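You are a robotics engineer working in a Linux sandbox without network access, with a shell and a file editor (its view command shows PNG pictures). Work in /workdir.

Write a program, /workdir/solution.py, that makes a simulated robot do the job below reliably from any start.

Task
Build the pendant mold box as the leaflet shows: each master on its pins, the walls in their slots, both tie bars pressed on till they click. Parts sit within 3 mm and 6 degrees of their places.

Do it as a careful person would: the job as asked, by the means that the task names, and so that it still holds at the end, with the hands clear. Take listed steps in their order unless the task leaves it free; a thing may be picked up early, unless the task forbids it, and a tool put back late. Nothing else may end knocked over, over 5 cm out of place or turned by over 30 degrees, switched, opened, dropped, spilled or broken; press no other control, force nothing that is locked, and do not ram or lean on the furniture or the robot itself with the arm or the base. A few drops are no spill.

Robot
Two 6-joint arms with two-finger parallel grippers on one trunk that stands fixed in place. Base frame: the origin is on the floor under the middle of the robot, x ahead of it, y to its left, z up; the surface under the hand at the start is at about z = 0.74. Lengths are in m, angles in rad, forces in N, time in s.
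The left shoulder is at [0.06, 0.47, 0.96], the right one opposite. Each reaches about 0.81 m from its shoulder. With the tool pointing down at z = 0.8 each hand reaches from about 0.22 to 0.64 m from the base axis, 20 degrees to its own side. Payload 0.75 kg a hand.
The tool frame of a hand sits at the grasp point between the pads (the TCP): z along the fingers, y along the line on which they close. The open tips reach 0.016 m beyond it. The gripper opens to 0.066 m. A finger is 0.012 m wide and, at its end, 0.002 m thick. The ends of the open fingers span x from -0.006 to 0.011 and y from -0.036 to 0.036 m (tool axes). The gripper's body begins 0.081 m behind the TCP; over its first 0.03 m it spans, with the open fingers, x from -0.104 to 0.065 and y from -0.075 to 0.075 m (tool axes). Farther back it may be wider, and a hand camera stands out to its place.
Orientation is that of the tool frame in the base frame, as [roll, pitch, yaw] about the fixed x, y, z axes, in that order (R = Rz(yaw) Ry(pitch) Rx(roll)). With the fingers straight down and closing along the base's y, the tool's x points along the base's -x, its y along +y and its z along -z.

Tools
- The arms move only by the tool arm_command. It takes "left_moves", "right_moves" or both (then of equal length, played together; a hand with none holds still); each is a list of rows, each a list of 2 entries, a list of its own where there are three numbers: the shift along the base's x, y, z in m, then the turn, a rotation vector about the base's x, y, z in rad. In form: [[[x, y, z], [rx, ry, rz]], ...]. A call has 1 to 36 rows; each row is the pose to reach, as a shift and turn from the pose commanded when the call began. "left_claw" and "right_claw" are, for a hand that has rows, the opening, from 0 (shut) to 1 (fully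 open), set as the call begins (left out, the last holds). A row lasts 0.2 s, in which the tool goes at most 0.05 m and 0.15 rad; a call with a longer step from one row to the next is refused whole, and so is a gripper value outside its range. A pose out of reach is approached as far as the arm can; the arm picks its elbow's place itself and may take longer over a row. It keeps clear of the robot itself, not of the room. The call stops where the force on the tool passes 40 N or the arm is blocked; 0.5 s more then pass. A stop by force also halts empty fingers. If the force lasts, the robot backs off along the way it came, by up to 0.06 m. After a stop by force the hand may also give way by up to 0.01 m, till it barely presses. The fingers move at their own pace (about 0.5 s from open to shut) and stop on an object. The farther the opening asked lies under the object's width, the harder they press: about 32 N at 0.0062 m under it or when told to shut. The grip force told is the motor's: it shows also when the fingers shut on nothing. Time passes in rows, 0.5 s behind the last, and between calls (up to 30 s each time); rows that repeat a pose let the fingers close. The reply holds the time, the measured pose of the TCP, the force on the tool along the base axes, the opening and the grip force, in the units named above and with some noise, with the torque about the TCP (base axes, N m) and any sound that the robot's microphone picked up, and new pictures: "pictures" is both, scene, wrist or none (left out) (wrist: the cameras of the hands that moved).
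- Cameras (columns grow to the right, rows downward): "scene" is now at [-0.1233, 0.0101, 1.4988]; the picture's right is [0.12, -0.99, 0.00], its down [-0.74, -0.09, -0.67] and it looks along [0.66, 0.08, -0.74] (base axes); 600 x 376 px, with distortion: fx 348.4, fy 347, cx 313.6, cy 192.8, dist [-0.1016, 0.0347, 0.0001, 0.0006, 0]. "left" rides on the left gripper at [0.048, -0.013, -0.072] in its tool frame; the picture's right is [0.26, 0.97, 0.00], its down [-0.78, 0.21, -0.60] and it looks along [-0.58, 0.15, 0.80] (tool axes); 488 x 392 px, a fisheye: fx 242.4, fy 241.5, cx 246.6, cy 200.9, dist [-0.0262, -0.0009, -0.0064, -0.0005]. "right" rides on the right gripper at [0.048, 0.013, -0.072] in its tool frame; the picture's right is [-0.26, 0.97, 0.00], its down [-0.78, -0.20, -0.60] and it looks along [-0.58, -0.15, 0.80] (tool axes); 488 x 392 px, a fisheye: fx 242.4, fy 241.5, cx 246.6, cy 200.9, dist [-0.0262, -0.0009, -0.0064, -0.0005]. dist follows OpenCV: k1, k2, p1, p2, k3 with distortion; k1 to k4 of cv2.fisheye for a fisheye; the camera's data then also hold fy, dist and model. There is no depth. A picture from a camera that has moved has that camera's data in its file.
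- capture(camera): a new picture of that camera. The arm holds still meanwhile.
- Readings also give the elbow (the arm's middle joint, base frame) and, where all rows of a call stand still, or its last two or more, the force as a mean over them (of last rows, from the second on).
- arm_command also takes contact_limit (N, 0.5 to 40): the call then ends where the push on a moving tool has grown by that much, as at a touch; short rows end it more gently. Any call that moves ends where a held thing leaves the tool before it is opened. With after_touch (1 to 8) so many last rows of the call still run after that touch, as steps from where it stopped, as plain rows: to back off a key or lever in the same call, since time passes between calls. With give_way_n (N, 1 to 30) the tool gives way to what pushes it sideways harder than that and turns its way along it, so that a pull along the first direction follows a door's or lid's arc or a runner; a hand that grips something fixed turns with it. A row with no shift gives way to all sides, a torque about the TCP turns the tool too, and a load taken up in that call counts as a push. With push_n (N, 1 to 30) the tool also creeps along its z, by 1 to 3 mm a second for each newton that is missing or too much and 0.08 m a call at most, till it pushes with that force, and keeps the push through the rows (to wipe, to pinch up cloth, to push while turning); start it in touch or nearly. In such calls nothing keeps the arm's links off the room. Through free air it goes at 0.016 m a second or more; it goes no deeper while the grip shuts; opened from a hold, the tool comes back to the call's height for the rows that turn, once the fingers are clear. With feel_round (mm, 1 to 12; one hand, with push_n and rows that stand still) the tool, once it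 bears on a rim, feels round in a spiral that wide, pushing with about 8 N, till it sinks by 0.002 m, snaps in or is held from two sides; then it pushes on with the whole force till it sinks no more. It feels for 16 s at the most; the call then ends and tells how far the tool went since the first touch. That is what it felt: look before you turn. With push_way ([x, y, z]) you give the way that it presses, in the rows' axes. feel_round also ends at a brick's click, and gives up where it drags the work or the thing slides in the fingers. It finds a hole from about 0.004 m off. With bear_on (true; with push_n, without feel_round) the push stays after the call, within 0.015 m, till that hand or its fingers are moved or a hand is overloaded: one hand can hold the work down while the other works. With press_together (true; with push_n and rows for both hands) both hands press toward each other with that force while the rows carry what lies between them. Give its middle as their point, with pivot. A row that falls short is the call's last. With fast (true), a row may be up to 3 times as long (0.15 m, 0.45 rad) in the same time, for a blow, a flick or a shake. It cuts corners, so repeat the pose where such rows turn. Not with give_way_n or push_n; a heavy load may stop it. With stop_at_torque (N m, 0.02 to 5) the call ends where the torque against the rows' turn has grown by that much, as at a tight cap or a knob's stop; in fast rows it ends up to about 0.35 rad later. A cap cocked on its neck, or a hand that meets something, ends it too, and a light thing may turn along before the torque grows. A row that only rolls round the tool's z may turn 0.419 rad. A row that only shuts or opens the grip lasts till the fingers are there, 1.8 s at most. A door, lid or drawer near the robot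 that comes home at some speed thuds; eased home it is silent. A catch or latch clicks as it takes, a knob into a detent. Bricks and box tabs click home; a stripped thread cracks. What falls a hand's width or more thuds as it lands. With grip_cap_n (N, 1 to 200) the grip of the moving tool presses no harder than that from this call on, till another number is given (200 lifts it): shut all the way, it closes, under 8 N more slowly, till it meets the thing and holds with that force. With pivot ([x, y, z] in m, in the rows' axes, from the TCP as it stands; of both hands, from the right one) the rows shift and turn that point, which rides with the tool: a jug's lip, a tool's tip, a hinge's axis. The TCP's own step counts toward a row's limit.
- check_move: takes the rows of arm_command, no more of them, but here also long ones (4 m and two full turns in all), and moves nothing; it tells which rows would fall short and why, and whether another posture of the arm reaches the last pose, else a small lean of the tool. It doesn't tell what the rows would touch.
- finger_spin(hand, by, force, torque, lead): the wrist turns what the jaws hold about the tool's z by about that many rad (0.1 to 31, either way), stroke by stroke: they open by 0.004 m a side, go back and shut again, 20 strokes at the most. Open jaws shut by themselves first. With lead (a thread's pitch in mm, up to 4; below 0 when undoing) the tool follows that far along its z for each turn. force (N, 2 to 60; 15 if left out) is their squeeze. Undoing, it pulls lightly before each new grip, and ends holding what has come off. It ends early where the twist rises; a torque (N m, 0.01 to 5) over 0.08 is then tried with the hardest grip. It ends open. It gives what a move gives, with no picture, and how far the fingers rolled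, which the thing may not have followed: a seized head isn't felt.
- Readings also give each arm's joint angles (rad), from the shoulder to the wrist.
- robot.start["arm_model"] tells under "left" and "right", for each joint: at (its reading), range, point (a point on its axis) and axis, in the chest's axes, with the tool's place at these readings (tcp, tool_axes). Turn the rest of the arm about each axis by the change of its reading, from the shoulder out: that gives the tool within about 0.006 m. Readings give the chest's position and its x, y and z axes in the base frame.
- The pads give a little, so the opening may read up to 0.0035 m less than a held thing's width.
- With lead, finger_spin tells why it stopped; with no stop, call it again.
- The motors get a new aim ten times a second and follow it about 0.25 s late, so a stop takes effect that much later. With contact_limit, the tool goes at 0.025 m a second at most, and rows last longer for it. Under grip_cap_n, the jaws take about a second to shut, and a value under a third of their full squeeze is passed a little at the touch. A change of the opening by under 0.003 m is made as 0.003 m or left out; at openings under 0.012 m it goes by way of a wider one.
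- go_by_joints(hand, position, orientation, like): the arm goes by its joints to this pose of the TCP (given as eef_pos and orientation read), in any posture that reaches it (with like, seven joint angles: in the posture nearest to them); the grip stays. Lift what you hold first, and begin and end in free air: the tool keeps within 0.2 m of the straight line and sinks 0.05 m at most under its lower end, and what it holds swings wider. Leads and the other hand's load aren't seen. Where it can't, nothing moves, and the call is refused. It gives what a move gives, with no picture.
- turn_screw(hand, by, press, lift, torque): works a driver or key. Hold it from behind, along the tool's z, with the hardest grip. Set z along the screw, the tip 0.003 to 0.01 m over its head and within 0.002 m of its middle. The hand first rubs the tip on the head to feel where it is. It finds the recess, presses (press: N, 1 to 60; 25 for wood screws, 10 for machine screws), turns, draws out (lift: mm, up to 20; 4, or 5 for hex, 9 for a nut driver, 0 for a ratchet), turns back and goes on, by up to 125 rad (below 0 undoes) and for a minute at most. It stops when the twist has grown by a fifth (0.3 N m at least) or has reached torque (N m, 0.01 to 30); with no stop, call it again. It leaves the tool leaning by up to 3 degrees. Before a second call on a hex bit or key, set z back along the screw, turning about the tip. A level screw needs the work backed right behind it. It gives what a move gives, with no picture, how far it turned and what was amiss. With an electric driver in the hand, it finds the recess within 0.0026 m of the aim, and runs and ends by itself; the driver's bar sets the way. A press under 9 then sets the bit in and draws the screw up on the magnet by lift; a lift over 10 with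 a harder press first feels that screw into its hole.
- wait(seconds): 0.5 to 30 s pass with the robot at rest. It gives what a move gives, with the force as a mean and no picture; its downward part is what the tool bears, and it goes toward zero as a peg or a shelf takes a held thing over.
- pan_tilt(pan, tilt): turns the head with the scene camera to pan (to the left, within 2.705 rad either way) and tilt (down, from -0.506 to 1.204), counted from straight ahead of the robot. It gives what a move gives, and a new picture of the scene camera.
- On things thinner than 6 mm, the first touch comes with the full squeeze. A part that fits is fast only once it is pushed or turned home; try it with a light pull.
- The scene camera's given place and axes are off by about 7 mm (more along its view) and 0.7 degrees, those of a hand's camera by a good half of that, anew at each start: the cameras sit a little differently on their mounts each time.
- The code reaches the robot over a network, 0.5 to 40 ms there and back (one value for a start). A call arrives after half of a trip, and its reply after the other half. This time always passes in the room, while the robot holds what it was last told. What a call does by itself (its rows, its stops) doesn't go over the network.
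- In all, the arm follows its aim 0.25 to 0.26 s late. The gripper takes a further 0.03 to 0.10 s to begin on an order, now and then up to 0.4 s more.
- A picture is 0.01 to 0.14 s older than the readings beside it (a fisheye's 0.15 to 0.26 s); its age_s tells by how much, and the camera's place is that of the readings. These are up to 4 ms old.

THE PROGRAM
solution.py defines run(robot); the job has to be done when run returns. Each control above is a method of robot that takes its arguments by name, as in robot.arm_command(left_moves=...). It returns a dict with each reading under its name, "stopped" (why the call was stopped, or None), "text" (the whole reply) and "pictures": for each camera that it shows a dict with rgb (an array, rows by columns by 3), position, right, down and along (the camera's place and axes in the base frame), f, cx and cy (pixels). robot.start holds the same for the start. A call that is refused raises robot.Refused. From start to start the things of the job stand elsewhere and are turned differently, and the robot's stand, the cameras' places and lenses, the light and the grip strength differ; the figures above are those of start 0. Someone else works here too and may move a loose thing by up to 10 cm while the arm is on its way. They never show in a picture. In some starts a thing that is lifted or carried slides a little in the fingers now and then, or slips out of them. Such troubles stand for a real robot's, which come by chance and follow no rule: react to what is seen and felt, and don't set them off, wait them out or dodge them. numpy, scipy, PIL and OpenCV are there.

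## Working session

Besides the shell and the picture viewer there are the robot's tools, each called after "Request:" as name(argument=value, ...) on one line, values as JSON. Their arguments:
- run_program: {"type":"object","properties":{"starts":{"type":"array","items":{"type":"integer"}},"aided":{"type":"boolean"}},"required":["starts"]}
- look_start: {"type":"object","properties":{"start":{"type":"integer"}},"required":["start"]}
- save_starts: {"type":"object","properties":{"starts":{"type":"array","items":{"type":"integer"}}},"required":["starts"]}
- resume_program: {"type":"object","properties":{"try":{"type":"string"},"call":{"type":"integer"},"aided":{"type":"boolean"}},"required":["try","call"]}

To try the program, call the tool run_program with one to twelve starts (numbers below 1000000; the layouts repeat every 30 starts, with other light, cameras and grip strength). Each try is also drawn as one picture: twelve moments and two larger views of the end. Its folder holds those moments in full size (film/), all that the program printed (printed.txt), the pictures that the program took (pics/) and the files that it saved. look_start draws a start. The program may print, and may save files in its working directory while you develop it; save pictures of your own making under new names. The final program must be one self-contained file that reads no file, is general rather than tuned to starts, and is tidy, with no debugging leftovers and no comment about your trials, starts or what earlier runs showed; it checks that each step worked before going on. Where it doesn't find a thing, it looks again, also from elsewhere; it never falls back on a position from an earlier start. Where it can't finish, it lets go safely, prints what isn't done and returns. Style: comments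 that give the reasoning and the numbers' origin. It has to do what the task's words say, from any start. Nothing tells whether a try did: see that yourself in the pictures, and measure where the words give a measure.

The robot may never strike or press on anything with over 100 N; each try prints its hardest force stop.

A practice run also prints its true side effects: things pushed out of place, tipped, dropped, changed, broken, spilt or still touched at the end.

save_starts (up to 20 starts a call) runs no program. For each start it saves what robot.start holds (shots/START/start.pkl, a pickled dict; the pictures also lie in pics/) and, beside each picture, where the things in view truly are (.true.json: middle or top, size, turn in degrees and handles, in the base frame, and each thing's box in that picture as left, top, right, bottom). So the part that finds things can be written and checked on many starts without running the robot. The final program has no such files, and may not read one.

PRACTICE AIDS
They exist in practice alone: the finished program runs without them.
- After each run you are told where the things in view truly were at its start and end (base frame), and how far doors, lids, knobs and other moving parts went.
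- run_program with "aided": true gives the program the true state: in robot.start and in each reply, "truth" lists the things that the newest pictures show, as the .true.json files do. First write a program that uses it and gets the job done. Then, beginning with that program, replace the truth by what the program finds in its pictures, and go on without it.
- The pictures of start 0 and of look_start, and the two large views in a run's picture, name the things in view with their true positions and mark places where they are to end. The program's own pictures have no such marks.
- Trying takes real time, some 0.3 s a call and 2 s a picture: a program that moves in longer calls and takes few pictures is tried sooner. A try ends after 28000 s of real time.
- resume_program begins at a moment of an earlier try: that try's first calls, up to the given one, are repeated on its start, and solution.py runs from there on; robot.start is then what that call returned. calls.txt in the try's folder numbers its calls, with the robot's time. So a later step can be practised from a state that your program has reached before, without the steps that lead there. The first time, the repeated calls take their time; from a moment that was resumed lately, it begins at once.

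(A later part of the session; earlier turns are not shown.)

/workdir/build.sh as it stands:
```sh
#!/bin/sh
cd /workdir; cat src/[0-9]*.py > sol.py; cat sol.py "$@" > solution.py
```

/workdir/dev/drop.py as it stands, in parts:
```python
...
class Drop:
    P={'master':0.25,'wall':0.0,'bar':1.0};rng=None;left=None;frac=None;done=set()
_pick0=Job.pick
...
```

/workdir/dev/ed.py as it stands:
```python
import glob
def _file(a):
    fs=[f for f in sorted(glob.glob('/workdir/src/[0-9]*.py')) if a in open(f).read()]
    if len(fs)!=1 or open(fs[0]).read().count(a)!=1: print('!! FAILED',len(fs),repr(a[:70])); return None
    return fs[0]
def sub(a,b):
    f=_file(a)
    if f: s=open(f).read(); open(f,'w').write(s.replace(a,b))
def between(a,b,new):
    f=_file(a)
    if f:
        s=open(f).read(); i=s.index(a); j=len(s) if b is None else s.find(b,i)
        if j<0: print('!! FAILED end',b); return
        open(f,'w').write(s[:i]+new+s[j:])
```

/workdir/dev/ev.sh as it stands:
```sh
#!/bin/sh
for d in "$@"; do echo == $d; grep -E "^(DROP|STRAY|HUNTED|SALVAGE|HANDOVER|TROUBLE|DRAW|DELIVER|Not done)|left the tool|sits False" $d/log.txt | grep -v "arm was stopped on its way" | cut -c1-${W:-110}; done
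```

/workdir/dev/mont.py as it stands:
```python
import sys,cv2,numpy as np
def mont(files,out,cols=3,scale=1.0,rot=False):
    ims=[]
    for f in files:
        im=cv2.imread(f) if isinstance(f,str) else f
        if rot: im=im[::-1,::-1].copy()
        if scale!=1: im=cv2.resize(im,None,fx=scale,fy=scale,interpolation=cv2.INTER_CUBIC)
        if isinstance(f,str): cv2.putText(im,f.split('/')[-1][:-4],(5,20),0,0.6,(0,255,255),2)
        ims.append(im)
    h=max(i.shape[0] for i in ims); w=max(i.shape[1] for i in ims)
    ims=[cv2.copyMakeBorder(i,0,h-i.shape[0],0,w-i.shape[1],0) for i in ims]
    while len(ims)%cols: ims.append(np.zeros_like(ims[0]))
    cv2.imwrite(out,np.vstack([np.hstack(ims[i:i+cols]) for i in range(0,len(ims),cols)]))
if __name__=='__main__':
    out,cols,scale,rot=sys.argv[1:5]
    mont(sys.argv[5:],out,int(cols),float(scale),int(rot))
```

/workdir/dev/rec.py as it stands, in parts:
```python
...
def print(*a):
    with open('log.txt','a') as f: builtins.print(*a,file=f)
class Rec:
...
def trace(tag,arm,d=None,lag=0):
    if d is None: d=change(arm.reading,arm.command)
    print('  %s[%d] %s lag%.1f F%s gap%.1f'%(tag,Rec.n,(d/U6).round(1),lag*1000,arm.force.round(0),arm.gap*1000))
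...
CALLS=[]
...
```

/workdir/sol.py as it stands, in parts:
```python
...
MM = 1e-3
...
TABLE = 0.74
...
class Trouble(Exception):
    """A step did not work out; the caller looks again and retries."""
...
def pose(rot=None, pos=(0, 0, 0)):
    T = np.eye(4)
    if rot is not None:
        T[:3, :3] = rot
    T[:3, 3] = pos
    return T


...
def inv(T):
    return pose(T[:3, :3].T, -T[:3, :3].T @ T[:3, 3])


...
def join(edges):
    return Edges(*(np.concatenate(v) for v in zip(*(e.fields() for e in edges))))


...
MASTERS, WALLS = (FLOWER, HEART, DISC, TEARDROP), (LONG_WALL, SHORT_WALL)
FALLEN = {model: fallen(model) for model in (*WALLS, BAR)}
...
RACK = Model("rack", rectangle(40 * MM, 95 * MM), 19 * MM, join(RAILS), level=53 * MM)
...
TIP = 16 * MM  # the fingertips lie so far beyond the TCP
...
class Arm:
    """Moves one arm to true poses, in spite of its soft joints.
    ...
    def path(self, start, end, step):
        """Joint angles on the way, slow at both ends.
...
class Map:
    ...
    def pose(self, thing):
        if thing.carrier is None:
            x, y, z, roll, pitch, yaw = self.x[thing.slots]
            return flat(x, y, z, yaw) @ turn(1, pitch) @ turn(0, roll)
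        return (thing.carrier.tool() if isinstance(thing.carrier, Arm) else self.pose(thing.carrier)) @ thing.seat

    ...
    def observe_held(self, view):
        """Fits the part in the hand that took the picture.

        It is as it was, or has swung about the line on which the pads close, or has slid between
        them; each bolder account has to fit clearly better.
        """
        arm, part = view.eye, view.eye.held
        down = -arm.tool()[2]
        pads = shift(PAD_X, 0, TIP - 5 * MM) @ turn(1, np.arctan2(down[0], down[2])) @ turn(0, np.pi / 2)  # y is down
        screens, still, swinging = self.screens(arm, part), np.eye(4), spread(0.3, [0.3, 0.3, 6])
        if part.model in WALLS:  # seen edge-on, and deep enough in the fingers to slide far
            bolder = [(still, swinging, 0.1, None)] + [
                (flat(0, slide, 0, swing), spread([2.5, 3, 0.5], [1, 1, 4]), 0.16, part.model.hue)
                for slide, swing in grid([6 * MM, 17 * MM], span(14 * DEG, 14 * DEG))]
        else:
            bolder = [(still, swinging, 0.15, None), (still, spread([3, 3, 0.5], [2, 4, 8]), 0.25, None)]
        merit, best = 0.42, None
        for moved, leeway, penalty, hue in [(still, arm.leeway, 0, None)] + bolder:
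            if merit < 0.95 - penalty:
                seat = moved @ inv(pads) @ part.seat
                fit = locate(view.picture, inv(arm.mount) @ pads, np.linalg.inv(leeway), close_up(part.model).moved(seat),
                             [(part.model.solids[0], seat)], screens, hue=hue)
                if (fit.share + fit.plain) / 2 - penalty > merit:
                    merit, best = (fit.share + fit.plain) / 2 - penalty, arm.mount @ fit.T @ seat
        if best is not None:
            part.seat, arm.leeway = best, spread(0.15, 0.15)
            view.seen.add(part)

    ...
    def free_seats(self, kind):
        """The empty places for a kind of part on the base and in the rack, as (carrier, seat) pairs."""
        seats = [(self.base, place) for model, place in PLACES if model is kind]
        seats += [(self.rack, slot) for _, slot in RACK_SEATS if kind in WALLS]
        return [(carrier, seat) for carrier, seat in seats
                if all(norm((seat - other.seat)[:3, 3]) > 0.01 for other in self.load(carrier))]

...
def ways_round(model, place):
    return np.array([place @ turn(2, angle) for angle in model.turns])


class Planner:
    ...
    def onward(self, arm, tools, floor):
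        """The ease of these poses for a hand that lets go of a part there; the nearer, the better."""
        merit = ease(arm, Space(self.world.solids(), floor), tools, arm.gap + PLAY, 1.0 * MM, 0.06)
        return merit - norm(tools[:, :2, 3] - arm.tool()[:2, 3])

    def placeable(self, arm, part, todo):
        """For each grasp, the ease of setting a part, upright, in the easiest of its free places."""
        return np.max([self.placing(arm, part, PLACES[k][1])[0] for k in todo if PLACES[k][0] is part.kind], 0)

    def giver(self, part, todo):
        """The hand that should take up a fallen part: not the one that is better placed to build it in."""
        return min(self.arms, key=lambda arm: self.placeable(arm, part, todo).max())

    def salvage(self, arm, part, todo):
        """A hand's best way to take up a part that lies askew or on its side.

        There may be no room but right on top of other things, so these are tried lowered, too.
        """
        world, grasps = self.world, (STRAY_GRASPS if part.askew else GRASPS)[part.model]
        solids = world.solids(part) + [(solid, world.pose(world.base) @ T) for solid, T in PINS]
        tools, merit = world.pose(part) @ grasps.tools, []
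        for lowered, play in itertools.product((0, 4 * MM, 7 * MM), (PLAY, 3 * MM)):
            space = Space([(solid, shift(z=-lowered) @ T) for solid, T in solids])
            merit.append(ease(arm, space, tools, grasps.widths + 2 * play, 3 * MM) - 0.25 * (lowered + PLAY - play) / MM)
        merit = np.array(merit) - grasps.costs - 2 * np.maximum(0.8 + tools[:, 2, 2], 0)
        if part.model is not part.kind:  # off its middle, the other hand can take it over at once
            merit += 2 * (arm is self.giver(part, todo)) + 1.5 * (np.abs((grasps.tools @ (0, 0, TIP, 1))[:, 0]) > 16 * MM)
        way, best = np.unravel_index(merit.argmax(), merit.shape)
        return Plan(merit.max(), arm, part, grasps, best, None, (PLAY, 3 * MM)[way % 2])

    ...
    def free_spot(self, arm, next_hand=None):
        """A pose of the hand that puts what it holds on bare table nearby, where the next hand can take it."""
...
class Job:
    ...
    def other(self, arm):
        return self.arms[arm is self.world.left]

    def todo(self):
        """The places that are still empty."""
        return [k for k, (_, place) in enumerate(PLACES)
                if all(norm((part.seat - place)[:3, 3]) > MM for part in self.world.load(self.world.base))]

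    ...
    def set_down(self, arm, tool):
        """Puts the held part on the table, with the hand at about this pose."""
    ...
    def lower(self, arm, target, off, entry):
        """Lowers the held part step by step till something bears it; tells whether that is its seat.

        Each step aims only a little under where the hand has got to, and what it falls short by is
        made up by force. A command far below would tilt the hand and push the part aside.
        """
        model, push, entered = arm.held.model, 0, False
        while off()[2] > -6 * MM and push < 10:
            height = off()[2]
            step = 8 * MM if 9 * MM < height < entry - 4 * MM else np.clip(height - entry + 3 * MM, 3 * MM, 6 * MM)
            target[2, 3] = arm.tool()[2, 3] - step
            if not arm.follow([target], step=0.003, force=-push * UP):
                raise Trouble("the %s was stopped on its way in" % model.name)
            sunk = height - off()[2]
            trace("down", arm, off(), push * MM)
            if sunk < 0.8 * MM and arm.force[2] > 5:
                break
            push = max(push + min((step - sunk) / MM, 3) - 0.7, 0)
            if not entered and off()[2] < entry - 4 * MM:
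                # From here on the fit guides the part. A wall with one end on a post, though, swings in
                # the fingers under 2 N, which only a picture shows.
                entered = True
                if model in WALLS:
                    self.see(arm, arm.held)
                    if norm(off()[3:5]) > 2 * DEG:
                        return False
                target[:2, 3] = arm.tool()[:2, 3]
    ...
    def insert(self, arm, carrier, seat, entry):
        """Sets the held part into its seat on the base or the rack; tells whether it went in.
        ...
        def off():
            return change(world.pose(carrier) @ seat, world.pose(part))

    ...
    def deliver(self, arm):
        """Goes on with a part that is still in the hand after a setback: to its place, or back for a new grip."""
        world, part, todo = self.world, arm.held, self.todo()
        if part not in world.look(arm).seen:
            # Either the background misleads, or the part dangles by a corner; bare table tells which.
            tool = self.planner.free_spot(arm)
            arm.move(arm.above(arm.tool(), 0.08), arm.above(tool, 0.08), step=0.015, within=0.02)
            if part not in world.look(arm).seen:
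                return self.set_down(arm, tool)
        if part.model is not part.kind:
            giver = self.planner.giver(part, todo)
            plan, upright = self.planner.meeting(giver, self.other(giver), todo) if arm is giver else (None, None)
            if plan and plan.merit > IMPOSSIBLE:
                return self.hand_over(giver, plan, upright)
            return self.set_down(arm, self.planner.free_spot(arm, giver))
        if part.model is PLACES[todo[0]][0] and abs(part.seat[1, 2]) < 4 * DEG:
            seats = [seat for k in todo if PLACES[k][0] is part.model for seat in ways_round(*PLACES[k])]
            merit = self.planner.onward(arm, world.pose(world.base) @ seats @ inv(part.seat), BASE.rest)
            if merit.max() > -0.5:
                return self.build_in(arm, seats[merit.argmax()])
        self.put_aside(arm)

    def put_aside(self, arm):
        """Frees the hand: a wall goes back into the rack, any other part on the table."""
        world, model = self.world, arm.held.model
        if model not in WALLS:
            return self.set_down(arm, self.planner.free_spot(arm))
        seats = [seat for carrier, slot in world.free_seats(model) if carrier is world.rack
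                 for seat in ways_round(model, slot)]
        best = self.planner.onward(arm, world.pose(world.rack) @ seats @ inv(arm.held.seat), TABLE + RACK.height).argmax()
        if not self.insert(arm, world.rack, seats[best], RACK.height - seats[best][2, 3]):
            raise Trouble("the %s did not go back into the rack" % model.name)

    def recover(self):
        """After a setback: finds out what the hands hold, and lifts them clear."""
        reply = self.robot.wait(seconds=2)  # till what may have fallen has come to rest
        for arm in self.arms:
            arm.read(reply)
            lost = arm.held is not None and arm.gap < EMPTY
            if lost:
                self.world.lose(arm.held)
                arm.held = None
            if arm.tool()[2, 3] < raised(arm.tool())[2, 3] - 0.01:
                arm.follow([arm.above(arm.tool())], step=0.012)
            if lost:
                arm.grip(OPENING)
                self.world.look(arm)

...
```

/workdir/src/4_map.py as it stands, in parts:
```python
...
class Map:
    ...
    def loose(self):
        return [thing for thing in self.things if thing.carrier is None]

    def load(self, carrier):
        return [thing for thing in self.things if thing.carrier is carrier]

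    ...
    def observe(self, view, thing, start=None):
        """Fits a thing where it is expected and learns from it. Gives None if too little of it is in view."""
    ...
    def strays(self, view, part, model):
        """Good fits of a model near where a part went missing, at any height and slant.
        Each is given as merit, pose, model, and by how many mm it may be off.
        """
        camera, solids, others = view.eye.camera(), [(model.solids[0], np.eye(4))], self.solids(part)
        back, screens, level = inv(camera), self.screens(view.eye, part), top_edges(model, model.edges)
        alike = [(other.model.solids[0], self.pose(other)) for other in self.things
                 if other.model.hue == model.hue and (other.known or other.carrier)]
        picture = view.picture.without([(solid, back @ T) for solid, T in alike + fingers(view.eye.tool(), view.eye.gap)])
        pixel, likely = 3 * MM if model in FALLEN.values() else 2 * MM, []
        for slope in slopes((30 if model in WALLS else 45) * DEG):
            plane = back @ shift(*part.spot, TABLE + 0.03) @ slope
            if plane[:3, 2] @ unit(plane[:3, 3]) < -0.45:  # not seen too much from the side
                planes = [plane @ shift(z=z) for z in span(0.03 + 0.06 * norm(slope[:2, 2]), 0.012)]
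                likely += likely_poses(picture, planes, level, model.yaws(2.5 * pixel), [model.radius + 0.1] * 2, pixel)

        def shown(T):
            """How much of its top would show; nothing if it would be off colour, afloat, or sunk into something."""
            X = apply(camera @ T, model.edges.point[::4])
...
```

```bash
cd /workdir && python - <<'E'
import sys; sys.path.insert(0,'dev')
from ed import *
sub('''        model, push, entered = arm.held.model, 0, False
''','''        model, push, entered = arm.held.model, 0, False
        inside = entry - (6.5 if model in WALLS else 4) * MM
''')
sub('''9 * MM < height < entry - 4 * MM else''','''9 * MM < height < inside else''')
sub('''            if not entered and off()[2] < entry - 4 * MM:''','''            if not entered and off()[2] < inside:''')
E
sed -i "s/P={'master':0.25,'wall':0.0,'bar':1.0}/P={'master':0,'wall':0.5,'bar':0}/" dev/drop.py; ./build.sh dev/rec.py dev/drop.py
```

```text
(no output)
```

Request:
run_program(starts=[1,7,14,22,9,24])

```text
start 1: the program ran to its end; ended at 1292 s after 625 calls; force stops 0; side effects: none; picture: runs/026_start1/film.png
truly, at the start (base frame, m): mold box base middle [0.552, 0.088, 0.776], turned -106.0 degrees; heart master middle [0.3, 0.129, 0.746], turned 84.0 degrees; flower master middle [0.34, -0.27, 0.745], turned -161.0 degrees; teardrop master middle [0.399, 0.024, 0.746], turned 175.0 degrees; disc master middle [0.407, 0.105, 0.746], turned 13.0 degrees; long mold wall middle [0.474, 0.303, 0.77], turned -77.0 degrees; short mold wall middle [0.523, 0.314, 0.77], turned -77.0 degrees; long mold wall middle [0.572, 0.325, 0.77], turned -77.0 degrees; short mold wall middle [0.621, 0.336, 0.77], turned -77.0 degrees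; tie bar middle [0.417, -0.158, 0.747], turned 34.0 degrees; tie bar middle [0.581, -0.09, 0.747], turned 84.0 degrees; wall rack middle [0.547, 0.319, 0.749], turned -77.0 degrees
truly, at the end (base frame, m): mold box base middle [0.504, 0.115, 0.776], turned -88.0 degrees; heart master middle [0.525, 0.148, 0.762], turned -88.0 degrees; flower master middle [0.529, 0.083, 0.762], turned -88.0 degrees; teardrop master middle [0.479, 0.147, 0.762], turned -88.0 degrees; disc master middle [0.48, 0.082, 0.762], turned -88.0 degrees; long mold wall middle [0.448, 0.114, 0.778], turned -88.0 degrees; short mold wall middle [0.506, 0.04, 0.778], turned 2.0 degrees; long mold wall middle [0.558, 0.116, 0.778], turned -88.0 degrees; short mold wall middle [0.501, 0.19, 0.778], turned -178.0 degrees; tie bar middle [0.506, 0.037, 0.808], turned -88.0 degrees; tie bar middle [0.501, 0.193, 0.808], turned -88.0 degrees; wall rack middle [0.564, 0.322, 0.749], turned -78.0 degrees
END placed 10 latched 2 calls 625 looks 168 real 1378s cpu 255s

start 7: the program ran to its end; ended at 981 s after 509 calls; force stops 0; side effects: none; picture: runs/026_start7/film.png
truly, at the start (base frame, m): mold box base middle [0.606, 0.156, 0.776], turned -81.0 degrees; heart master middle [0.459, 0.171, 0.746], turned 122.0 degrees; flower master middle [0.325, -0.075, 0.746], turned -169.0 degrees; teardrop master middle [0.342, 0.065, 0.746], turned -173.0 degrees; disc master middle [0.406, 0.073, 0.746], turned 87.0 degrees; long mold wall middle [0.336, 0.389, 0.77], turned -94.0 degrees; short mold wall middle [0.386, 0.386, 0.77], turned -94.0 degrees; long mold wall middle [0.436, 0.383, 0.77], turned -94.0 degrees; short mold wall middle [0.486, 0.38, 0.77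], turned -94.0 degrees; tie bar middle [0.479, -0.114, 0.747], turned -161.0 degrees; tie bar middle [0.603, -0.063, 0.747], turned -133.0 degrees; wall rack middle [0.411, 0.385, 0.749], turned -94.0 degrees
truly, at the end (base frame, m): mold box base middle [0.552, 0.201, 0.776], turned -80.0 degrees; heart master middle [0.569, 0.238, 0.762], turned -80.0 degrees; flower master middle [0.581, 0.173, 0.762], turned -80.0 degrees; teardrop master middle [0.524, 0.23, 0.762], turned -80.0 degrees; disc master middle [0.533, 0.165, 0.762], turned -80.0 degrees; long mold wall middle [0.498, 0.192, 0.778], turned 100.0 degrees; short mold wall middle [0.565, 0.127, 0.778], turned -170.0 degrees; long mold wall middle [0.606, 0.21, 0.778], turned 100.0 degrees; short mold wall middle [0.539, 0.275, 0.778], turned -170.0 degrees; tie bar middle [0.565, 0.124, 0.808], turned -80.0 degrees; tie bar middle [0.538, 0.278, 0.808], turned 100.0 degrees; wall rack middle [0.402, 0.385, 0.749], turned -93.0 degrees
END placed 10 latched 2 calls 509 looks 138 real 1059s cpu 186s

start 14: the program ran to its end; ended at 835 s after 428 calls; force stops 0; side effects: none; picture: runs/026_start14/film.png
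truly, at the start (base frame, m): mold box base middle [0.515, 0.111, 0.776], turned 105.0 degrees; heart master middle [0.354, 0.229, 0.746], turned -93.0 degrees; flower master middle [0.256, 0.186, 0.745], turned -164.0 degrees; teardrop master middle [0.345, 0.075, 0.746], turned -15.0 degrees; disc master middle [0.249, 0.057, 0.746], turned -162.0 degrees; long mold wall middle [0.267, 0.31, 0.77], turned -68.0 degrees; short mold wall middle [0.314, 0.329, 0.77], turned -68.0 degrees; long mold wall middle [0.36, 0.348, 0.77], turned -68.0 degrees; short mold wall middle [0.406, 0.367, 0.77], turned -68.0 degrees; tie bar middle [0.399, -0.117, 0.747], turned -1.0 degrees; tie bar middle [0.569, -0.1, 0.747], turned 179.0 degrees; wall rack middle [0.337, 0.339, 0.749], turned -68.0 degrees
truly, at the end (base frame, m): mold box base middle [0.507, 0.16, 0.776], turned 105.0 degrees; heart master middle [0.493, 0.123, 0.762], turned 105.0 degrees; flower master middle [0.475, 0.186, 0.762], turned 105.0 degrees; teardrop master middle [0.538, 0.134, 0.762], turned 105.0 degrees; disc master middle [0.521, 0.199, 0.762], turned 103.0 degrees; long mold wall middle [0.453, 0.146, 0.778], turned -75.0 degrees; short mold wall middle [0.488, 0.233, 0.778], turned -165.0 degrees; long mold wall middle [0.56, 0.174, 0.778], turned 105.0 degrees; short mold wall middle [0.526, 0.088, 0.778], turned -165.0 degrees; tie bar middle [0.527, 0.085, 0.808], turned 105.0 degrees; tie bar middle [0.487, 0.236, 0.808], turned -75.0 degrees; wall rack middle [0.333, 0.338, 0.749], turned -67.0 degrees
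END placed 10 latched 2 calls 428 looks 115 real 920s cpu 157s

start 22: the program ran to its end; ended at 838 s after 447 calls; force stops 0; side effects: none; picture: runs/026_start22/film.png
truly, at the start (base frame, m): mold box base middle [0.486, 0.124, 0.776], turned -38.0 degrees; heart master middle [0.316, -0.027, 0.746], turned 159.0 degrees; flower master middle [0.26, -0.19, 0.746], turned 131.0 degrees; teardrop master middle [0.329, 0.113, 0.746], turned -162.0 degrees; disc master middle [0.248, 0.069, 0.746], turned 31.0 degrees; long mold wall middle [0.254, 0.327, 0.77], turned -82.0 degrees; short mold wall middle [0.303, 0.334, 0.77], turned -82.0 degrees; long mold wall middle [0.353, 0.341, 0.77], turned -82.0 degrees; short mold wall middle [0.402, 0.347, 0.77], turned -82.0 degrees; tie bar middle [0.416, -0.084, 0.747], turned -14.0 degrees; tie bar middle [0.51, -0.094, 0.747], turned 18.0 degrees; wall rack middle [0.328, 0.337, 0.749], turned -82.0 degrees; pendant mold box leaflet middle [0.8, 0.161, 0.873], turned -78.0 degrees
truly, at the end (base frame, m): mold box base middle [0.431, 0.162, 0.776], turned -54.0 degrees; heart master middle [0.431, 0.202, 0.762], turned -54.0 degrees; flower master middle [0.47, 0.15, 0.762], turned 126.0 degrees; teardrop master middle [0.393, 0.175, 0.762], turned -54.0 degrees; disc master middle [0.432, 0.121, 0.762], turned -50.0 degrees; long mold wall middle [0.476, 0.194, 0.778], turned 126.0 degrees; short mold wall middle [0.476, 0.101, 0.778], turned 36.0 degrees; long mold wall middle [0.388, 0.129, 0.778], turned -54.0 degrees; tie bar middle [0.478, 0.099, 0.808], turned 127.0 degrees; tie bar middle [0.385, 0.225, 0.808], turned 126.0 degrees; wall rack middle [0.324, 0.337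, 0.749], turned -82.0 degrees
END placed 10 latched 2 calls 447 looks 117 real 962s cpu 132s

start 9: the program ran to its end; ended at 950 s after 372 calls; force stops 0; side effects: mb right is still touched; picture: runs/026_start9/film.png
truly, at the start (base frame, m): mold box base middle [0.387, 0.086, 0.776], turned -166.0 degrees; heart master middle [0.267, -0.055, 0.746], turned -94.0 degrees; flower master middle [0.346, -0.054, 0.745], turned 142.0 degrees; teardrop master middle [0.443, -0.093, 0.746], turned 140.0 degrees; disc master middle [0.341, -0.122, 0.746], turned -146.0 degrees; long mold wall middle [0.33, 0.283, 0.77], turned -62.0 degrees; short mold wall middle [0.374, 0.306, 0.77], turned -62.0 degrees; long mold wall middle [0.418, 0.329, 0.77], turned -62.0 degrees; short mold wall middle [0.463, 0.353, 0.77], turned -62.0 degrees; tie bar middle [0.403, -0.202, 0.747], turned 5.0 degrees; tie bar middle [0.515, -0.146, 0.747], turned 170.0 degrees; wall rack middle [0.396, 0.318, 0.749], turned -62.0 degrees; pendant mold box leaflet middle [0.69, -0.004, 0.873], turned -90.0 degrees
truly, at the end (base frame, m): mold box base middle [0.387, 0.086, 0.776], turned -166.0 degrees; heart master middle [0.425, 0.071, 0.762], turned -166.0 degrees; flower master middle [0.361, 0.055, 0.762], turned -166.0 degrees; teardrop master middle [0.414, 0.116, 0.762], turned -167.0 degrees; disc master middle [0.349, 0.102, 0.762], turned -165.0 degrees; long mold wall middle [0.4, 0.032, 0.778], turned -166.0 degrees; short mold wall middle [0.372, 0.306, 0.77], turned -62.0 degrees; long mold wall middle [0.374, 0.139, 0.778], turned -166.0 degrees; short mold wall middle [0.26, 0.087, 0.855], turned 117.0 degrees; tie bar middle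 [0.403, -0.202, 0.747], turned 5.0 degrees; tie bar middle [0.515, -0.146, 0.747], turned 170.0 degrees; wall rack middle [0.394, 0.317, 0.749], turned -62.0 degrees; pendant mold box leaflet middle [0.69, -0.004, 0.873], turned -90.0 degrees
                                                                                                                           ^^^^^^^^^^^^^^^^^^^
<run_path>.Abort: the rack was not where it was expected

END placed 6 latched 0 calls 372 looks 109 real 1072s cpu 265s

start 24: the program ran to its end; ended at 995 s after 498 calls; force stops 0; side effects: none; picture: runs/026_start24/film.png
truly, at the start (base frame, m): mold box base middle [0.528, 0.153, 0.776], turned 8.0 degrees; heart master middle [0.37, 0.126, 0.746], turned -37.0 degrees; flower master middle [0.366, -0.01, 0.746], turned -44.0 degrees; teardrop master middle [0.376, -0.187, 0.746], turned 176.0 degrees; disc master middle [0.556, 0.021, 0.746], turned 126.0 degrees; long mold wall middle [0.321, 0.311, 0.77], turned -63.0 degrees; short mold wall middle [0.365, 0.334, 0.77], turned -63.0 degrees; long mold wall middle [0.41, 0.357, 0.77], turned -63.0 degrees; short mold wall middle [0.454, 0.379, 0.77], turned -63.0 degrees; tie bar middle [0.404, -0.098, 0.747], turned -67.0 degrees; tie bar middle [0.594, -0.126, 0.747], turned -166.0 degrees; wall rack middle [0.387, 0.345, 0.749], turned -63.0 degrees
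truly, at the end (base frame, m): mold box base middle [0.528, 0.153, 0.776], turned 8.0 degrees; heart master middle [0.492, 0.17, 0.762], turned 8.0 degrees; flower master middle [0.557, 0.181, 0.762], turned 8.0 degrees; teardrop master middle [0.499, 0.125, 0.762], turned 8.0 degrees; disc master middle [0.564, 0.133, 0.762], turned -172.0 degrees; long mold wall middle [0.52, 0.207, 0.778], turned -172.0 degrees; short mold wall middle [0.453, 0.142, 0.778], turned 98.0 degrees; long mold wall middle [0.536, 0.098, 0.778], turned -172.0 degrees; short mold wall middle [0.602, 0.163, 0.778], turned 98.0 degrees; tie bar middle [0.451, 0.142, 0.808], turned 8.0 degrees; tie bar middle [0.605, 0.164, 0.808], turned -172.0 degrees; wall rack middle [0.386, 0.345, 0.749], turned -63.0 degrees
END placed 10 latched 2 calls 498 looks 132 real 1086s cpu 164s
```

```bash
cd /workdir; dev/ev.sh runs/026_*
```

```text
== runs/026_start1
TROUBLE[74] the flower master was not where it was expected
HUNTED L22 flower master [ 339. -271.  740.] rpy[ 0.  0. 19.] False
DROP[217] L65 long wall [560. 120. 815.] rpy[-0. -0. 92.]
STRAY L67 18s long wall [558. 120. 756.] rpy[  0.  -0. -88.] 
HUNTED L68 long wall [559. 120. 755.] rpy[  0.  -0. -88.] True
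SALVAGE[227] left long wall at [0.559 0.12 ] merit 1.8 lean 11 width 5
DELIVER[236] left long wall
DROP[275] L79 long wall [568. 329. 836.] rpy[ -0.  -0. -77.]
STRAY L81 12s long wall [583. 331. 748.] rpy[-11.  -1. 103.] 
HUNTED L82 long wall [582. 331. 748.] rpy[-10.   0. 103.] True
SALVAGE[285] left long wall at [0.582 0.331] merit 1.8 lean 7 width 5
HUNTED L87 rack [557. 324. 740.] rpy[  0.   0. -77.] False
DELIVER[302] left long wall
TROUBLE[326] the rack was not where it was expected
HUNTED L95 rack [561. 323. 740.] rpy[  0.   0. -78.] False
DROP[415] L115 short wall [615. 314. 836.] rpy[  1.   1. -63.]
HUNTED L117 fallen short wall [622. 259. 740.] rpy[  0.   0. 112.] False
SALVAGE[423] left fallen short wall at [0.622 0.259] merit 2.9 lean 18 width 45
TROUBLE[426] the fallen short wall has been moved
STRAY L119 15s fallen short wall [623. 258. 750.] rpy[ -0. -12. 111.] 
HUNTED L120 fallen short wall [623. 259. 751.] rpy[ -0. -12. 111.] True
SALVAGE[431] left fallen short wall at [0.623 0.259] merit 3.0 lean 11 width 45
DELIVER[440] left fallen short wall
SALVAGE[451] right fallen short wall at [0.36  0.003] merit 5.4 lean 9 width 45
DELIVER[460] right fallen short wall
HANDOVER[461] L130 right merit 7.8 [440. -63. 938.] rpy[ 125.    5. -157.] grip [16. -0. 17.] [-22.   0.  35.]
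DELIVER[475] left short wall
   [559] stopped in row 6 (right hand): the held thing left the tool; the commanded pose is now the measured o
== runs/026_start14
TROUBLE[16] the base has been moved
DROP[178] L49 long wall [269. 303. 841.] rpy[ -0.  -0. -67.]
STRAY L51 20s fallen long wall none 
STRAY L52 21s fallen long wall [243. 295. 750.] rpy[-26.  -1. 112.] 
HUNTED L53 fallen long wall [243. 294. 750.] rpy[-25.  -1. 113.] True
SALVAGE[190] left fallen long wall at [0.243 0.294] merit 0.4 lean 27 width 45
DELIVER[203] left fallen long wall
SALVAGE[213] right fallen long wall at [0.292 0.1  ] merit 5.2 lean 9 width 45
DELIVER[222] right fallen long wall
HANDOVER[223] L63 right merit 10.3 [397. -77. 941.] rpy[ 136.    7. -171.] grip [-27.   0.  18.] [24. -0. 35.]
DELIVER[238] left long wall
== runs/026_start22
DROP[252] L70 short wall [400. 347. 804.] rpy[  0.   0. -82.]
STRAY L72 10s short wall [399. 347. 747.] rpy[  0.   0. -83.] 
HUNTED L73 short wall [399. 347. 748.] rpy[ -0.   0. -82.] True
SALVAGE[263] left short wall at [0.399 0.347] merit 1.9 lean 9 width 5
DELIVER[272] left short wall
== runs/026_start24
TROUBLE[27] the flower master has been moved
DROP[232] L66 long wall [520. 199. 805.] rpy[-0. -0.  8.]
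STRAY L68 15s long wall [520. 200. 756.] rpy[-0.  0.  7.] 
HUNTED L69 long wall [518. 200. 757.] rpy[0. 0. 7.] True
SALVAGE[242] left long wall at [0.518 0.2  ] merit 2.0 lean 0 width 5
DELIVER[250] left long wall
DROP[325] L90 short wall [454. 135. 811.] rpy[ 0. -0. 98.]
STRAY L92 9s short wall [453. 135. 756.] rpy[ 0.  0. 98.] 
HUNTED L93 short wall [453. 135. 756.] rpy[ 0.  0. 98.] True
SALVAGE[337] left short wall at [0.453 0.135] merit 2.0 lean 0 width 5
DELIVER[348] left short wall
== runs/026_start7
   [108] stopped in row 8 (left hand): the held thing left the tool; the commanded pose is now the measured on
DROP[216] L61 long wall [460. 239. 837.] rpy[ -0.   0. -83.]
SALVAGE[221] left fallen long wall at [0.44 0.23] merit 1.6 lean 9 width 45
DELIVER[233] left fallen long wall
SALVAGE[242] right fallen long wall at [0.321 0.039] merit 5.3 lean 0 width 45
DELIVER[251] right fallen long wall
HANDOVER[252] L72 right merit 10.3 [401. -76. 939.] rpy[ 134.    1. -165.] grip [-23.  -1.  16.] [24. -0. 35.]
DELIVER[270] left long wall
DROP[340] L92 short wall [478. 383. 793.] rpy[  0.   0. -93.]
STRAY L94 9s short wall [489. 390. 747.] rpy[-12.  -7.  88.] 
HUNTED L95 short wall [488. 391. 747.] rpy[-11.  -8.  88.] True
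SALVAGE[351] left short wall at [0.488 0.391] merit 1.7 lean 7 width 5
TROUBLE[358] the fallen short wall was not where it was expected
STRAY L98 9s short wall [479. 384. 747.] rpy[  0.   0. -94.] 
HUNTED L99 short wall [478. 386. 749.] rpy[  0.   0. -94.] True
SALVAGE[365] left short wall at [0.478 0.386] merit 2.0 lean 0 width 5
   [374] stopped in row 6 (left hand): the held thing left the tool; the commanded pose is now the measured on
STRAY L103 9s short wall [476. 384. 747.] rpy[ 9. -1. 86.] 
HUNTED L104 short wall [476. 385. 748.] rpy[ 8. -1. 87.] True
SALVAGE[382] left short wall at [0.476 0.385] merit 2.0 lean 0 width 5
DELIVER[391] left short wall
== runs/026_start9
DROP[180] L52 long wall [414. 335. 838.] rpy[  0.  -0. -62.]
STRAY L54 13s long wall [412. 333. 748.] rpy[  9.  -0. 118.] 
HUNTED L55 long wall [412. 333. 748.] rpy[  9.   1. 118.] True
SALVAGE[191] left long wall at [0.412 0.333] merit 2.0 lean 0 width 5
DELIVER[202] left long wall
DROP[269] L75 short wall [318.  84. 837.] rpy[ -1.   0. 111.]
STRAY L77 13s short wall [389.  81. 744.] rpy[-24.   1.  71.] 
STRAY L78 11s short wall [292.  54. 738.] rpy[ 29.   8. 125.] 
HUNTED L79 short wall [297.  53. 744.] rpy[ 26.  12. 126.] True
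SALVAGE[281] left short wall at [0.297 0.053] merit 0.9 lean 9 width 5
TROUBLE[283] the fallen short wall has been moved
STRAY L81 12s short wall [352.  91. 764.] rpy[-15. -13.  91.] 
STRAY L82 10s short wall [328.  90. 756.] rpy[-21.  -6. 115.] 
STRAY L83 8s short wall [334.  75. 762.] rpy[-13.  -3. 106.] 
STRAY L84 9s short wall [307.  76. 740.] rpy[  8.  -5. 117.] 
STRAY L85 15s short wall [299.  88. 748.] rpy[  3. -15.  93.] 
STRAY L86 10s short wall [322.  79. 776.] rpy[ -4. -22. 113.] 
HUNTED L86 short wall [322.  79. 776.] rpy[ -4. -22. 113.] True
SALVAGE[300] right short wall at [0.322 0.079] merit 2.0 lean 0 width 5
TROUBLE[306] the fallen short wall was not where it was expected
STRAY L89 14s short wall [272.  56. 757.] rpy[ 19. -22. 127.] 
STRAY L90 11s short wall [301.  82. 761.] rpy[ 12. -32. 113.] 
HUNTED L91 short wall [306.  84. 783.] rpy[ 11. -30. 114.] True
SALVAGE[319] right short wall at [0.306 0.084] merit 2.0 lean 0 width 5
TROUBLE[323] the fallen short wall has been moved
STRAY L93 9s short wall [328.  76. 761.] rpy[ -9.  -0. 110.] 
HUNTED L94 short wall [334.  74. 758.] rpy[-11.  -7. 108.] True
SALVAGE[329] left short wall at [0.334 0.074] merit 2.0 lean 0 width 5
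TROUBLE[334] the fallen short wall was not where it was expected
STRAY L97 8s short wall [317.  96. 776.] rpy[ -5. -30. 115.] 
HUNTED L98 short wall [315.  87. 783.] rpy[ -5. -30. 114.] True
SALVAGE[342] right short wall at [0.315 0.087] merit 2.0 lean 0 width 5
DELIVER[353] right short wall
TROUBLE[356] the rack was not where it was expected
DELIVER[357] right short wall
TROUBLE[361] the rack was not where it was expected
DELIVER[362] right short wall
TROUBLE[366] the rack was not where it was expected
DELIVER[367] right short wall
TROUBLE[372] the rack was not where it was expected
```

```bash
cd /workdir && python dev/mont.py /tmp/m.png 3 0.55 0 runs/026_start9/look0{76,77,78,79,82,85}.jpg; python - <<'E'
from PIL import Image
import glob
f=sorted(glob.glob('/workdir/runs/026_start22/film/*'));print(f[-3:])
E
```

```text
['/workdir/runs/026_start22/film/09_648s.png', '/workdir/runs/026_start22/film/10_725s.png', '/workdir/runs/026_start22/film/11_838s.png']
```

View /tmp/m.png

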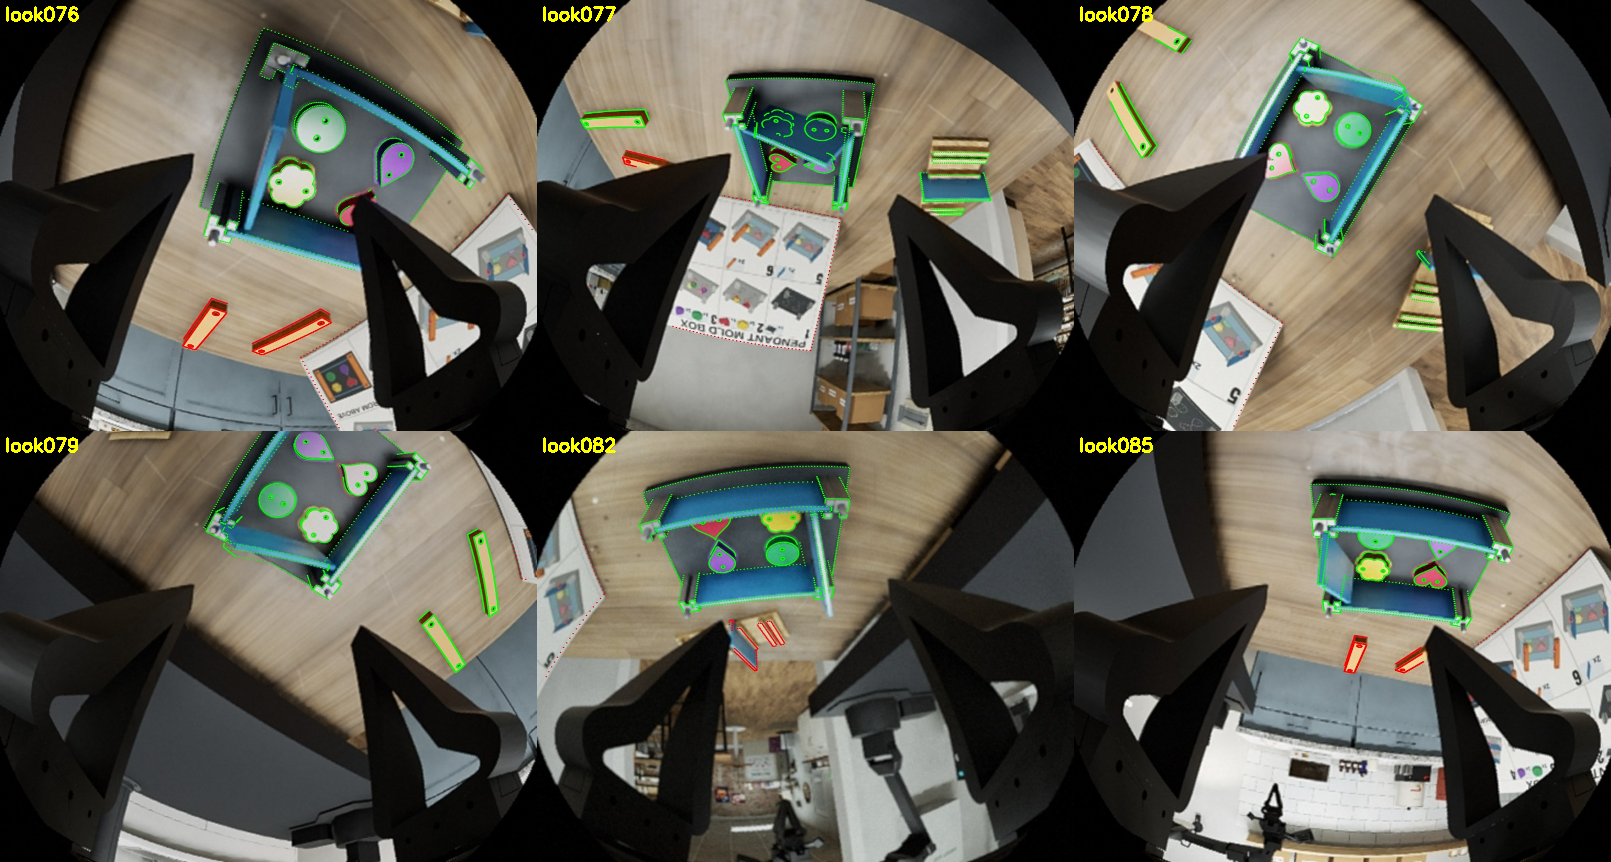

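```bash
cd /workdir && cat > dev/t47.py <<'E'
import sys;sys.path.insert(0,'.');sys.path.insert(0,'dev')
from ld import *
def rpy(T): return '%s rpy%s'%((T[:3,3]*1000).round(0),Rotation.from_matrix(T[:3,:3]).as_euler('xyz',True).round(0))
run=sys.argv[1]
for n in sys.argv[2:]:
    w,v=load(run,int(n))
    for t in w.loose():
        if t.kind in WALLS: part=t;part.spot=np.array([.318,.084]) if run=='026_start9' else part.spot;t.known=False;t.model=FALLEN[t.kind]
    for t in w.loose():
        if t.known and t is not w.leaflet: w.observe(v,t)
    t0=time.time();fits=sorted((e for m in (part.kind,FALLEN[part.kind]) for e in w.strays(v,part,m)),key=lambda e:-e[0])
    print(n,'%.0fs'%(time.time()-t0),' | '.join('%.2f %s %s'%(e[0],e[2].name[0],rpy(e[1])) for e in fits[:3]),flush=True)
E
sed -i 's/slopes((30 if model in WALLS else 45) \* DEG)/slopes(45 * DEG)/' src/4_map.py; ./build.sh dev/rec.py; (python dev/t47.py 026_start9 77 78 79 81 82 83 > /tmp/a.txt & python dev/t47.py 026_start9 84 85 86 89 90 93 > /tmp/b.txt; wait); cat /tmp/a.txt /tmp/b.txt
```

```text
77 13s 1.02 s [401.  71. 753.] rpy[-45.  -2.  75.] | 0.99 s [404.  75. 752.] rpy[-46.   6.  66.] | 0.97 s [389.  64. 761.] rpy[-45.   9.  63.]
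78 13s 1.08 s [301.  63. 740.] rpy[ 15.  -0. 123.] | 1.08 s [302.  68. 750.] rpy[ 13. -10. 120.] | 1.05 s [314.  79. 746.] rpy[ -9. -14. 119.]
79 14s 1.03 s [315.  53. 752.] rpy[ 10.   6. 125.] | 0.98 s [307.  61. 752.] rpy[ 14.  -5. 121.] | 0.97 s [330.  53. 755.] rpy[ -2.  29. 131.]
81 14s 1.07 s [399.  81. 748.] rpy[-44.  -1.  80.] | 1.07 s [388.  70. 756.] rpy[-44.  -1.  80.] | 1.07 s [380.  70. 765.] rpy[-45.  -1.  80.]
82 11s 1.08 s [298. 114. 771.] rpy[  4. -48. 112.] | 1.08 s [303. 104. 776.] rpy[  4. -46. 112.] | 1.07 s [311.  83. 783.] rpy[  5. -30. 114.]
83 12s 1.04 s [327.  74. 747.] rpy[  1.   2. 105.] | 1.03 s [335.  78. 751.] rpy[-12.   7. 104.] | 1.03 s [329.  90. 748.] rpy[ -8. -13. 109.]
84 12s 1.03 s [314.  61. 739.] rpy[  9.   9. 118.] | 1.02 s [315.  61. 749.] rpy[  8.  10. 118.] | 1.01 s [310.  70. 736.] rpy[  7.  -5. 117.]
85 18s 1.01 s [299.  83. 742.] rpy[  3. -13.  94.] | 0.87 f [386.  72. 807.] rpy[11.  4.  9.]
86 12s 1.03 s [321.  91. 787.] rpy[ -9. -15. 112.] | 1.02 s [322.  77. 758.] rpy[ -0.   2. 110.] | 1.00 s [324.  82. 785.] rpy[-10.  10. 109.]
89 15s 0.97 s [278.  61. 758.] rpy[ 13. -23. 126.] | 0.93 s [288.  72. 760.] rpy[ -0. -27. 120.] | 0.92 s [289.  67. 767.] rpy[ 13. -23. 126.]
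90 14s 0.97 s [308.  60. 752.] rpy[ 13.   4. 122.] | 0.95 s [310.  60. 764.] rpy[ 14.   3. 122.] | 0.90 s [306.  68. 749.] rpy[ 10. -13. 118.]
93 13s 1.08 s [330.  73. 765.] rpy[-10.   4. 109.] | 1.06 s [324.  84. 770.] rpy[ -9. -13. 111.] | 1.06 s [325.  88. 748.] rpy[ -8. -13. 111.]
```

```bash
cd /workdir && sed -i 's/slopes(45 \* DEG)/slopes((30 if model in WALLS else 45) * DEG)/' src/4_map.py && sed -i '/^ *trace(/d' src/*.py && python - <<'E'
import sys; sys.path.insert(0,'dev')
from ed import *
between('''    def put_aside(self, arm):''','''    def recover(self):''','''    def put_aside(self, arm):
        """Frees the hand: a wall goes back into the rack if the hand reaches that, anything else on the table."""
        world, model = self.world, arm.held.model
        if model in WALLS:
            seats = [seat for carrier, slot in world.free_seats(model) if carrier is world.rack
                     for seat in ways_round(model, slot)]
            merit = self.planner.onward(arm, world.pose(world.rack) @ seats @ inv(arm.held.seat), TABLE + RACK.height)
            if merit.max() > -3:
                seat = seats[merit.argmax()]
                if not self.insert(arm, world.rack, seat, RACK.height - seat[2, 3]):
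                    raise Trouble("the %s did not go back into the rack" % model.name)
                return
        builder = self.planner.builder(arm.held, self.todo()) if model in WALLS else None
        self.set_down(arm, self.planner.free_spot(arm, builder))

''')
between('''    def giver(self, part, todo):''','''    def salvage(self''','''    def builder(self, part, todo):
        """The hand that is better placed to build a part in."""
        return max(self.arms, key=lambda arm: self.placeable(arm, part, todo).max())

''')
sub('''        if part.model is not part.kind:  # off its middle, the other hand can take it over at once
            merit += 2 * (arm is self.giver(part, todo)) + 1.5 * (np.abs((grasps.tools @ (0, 0, TIP, 1))[:, 0]) > 16 * MM)
''','''        if part.model in WALLS:
            merit += 2 * (arm is self.builder(part, todo))
        elif part.model is not part.kind:  # held off its middle by the other hand, it can be handed over at once
            off_middle = np.abs(grasps.tools[:, 0] @ (0, 0, TIP, 1)) > 16 * MM
            merit += 2 * (arm is not self.builder(part, todo)) + 1.5 * off_middle
''')
sub('''            giver = self.planner.giver(part, todo)
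''','''            giver = self.other(self.planner.builder(part, todo))
''')
E
cat >> dev/rec.py <<'E'
Rec.off=None
_lower=Job.lower
def lower(s,arm,target,off,entry):
    trace('hover',arm,off(),0);Rec.off=off
    try: r=_lower(s,arm,target,off,entry)
    finally: Rec.off=None
    trace('borne',arm,off());return r
Job.lower=lower
_follow=Arm.follow
def follow(s,targets,step=.03,force=None,**o):
    r=_follow(s,targets,step,force,**o)
    if Rec.off: trace('down',s,Rec.off(),-force[2]*MM)
    return r
Arm.follow=follow
_press=Arm.press
def press(s,most): n=Rec.n;_press(s,most);print('  press',Rec.n-n,s.sounds,[round(c[5][2]) for c in CALLS[n-Rec.n:]])
Arm.press=press
E
./build.sh dev/rec.py; python -c "import sol"; awk 'length>120{print FILENAME": "FNR": "length}' src/*.py | wc -l; awk 'length>120{print FILENAME":"FNR":"length}' src/*.py | tr '\n' ' '; python -m pyflakes sol.py 2>&1 | head
```

```text
19
src/1b_parts.py:72:121 src/3_arm.py:161:125 src/4_map.py:171:122 src/4_map.py:239:122 src/4_map.py:256:121 src/5_plan.py:111:127 src/5_plan.py:216:122 src/5_plan.py:218:123 src/5_plan.py:271:121 src/5_plan.py:282:129 src/5_plan.py:289:122 src/5_plan.py:301:130 src/5_plan.py:309:126 src/5_plan.py:399:123 src/5_plan.py:416:137 src/5_plan.py:447:124 src/6_job.py:73:121 src/6_job.py:346:122 src/6_job.py:440:124 
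python3.13: No module named pyflakes
```

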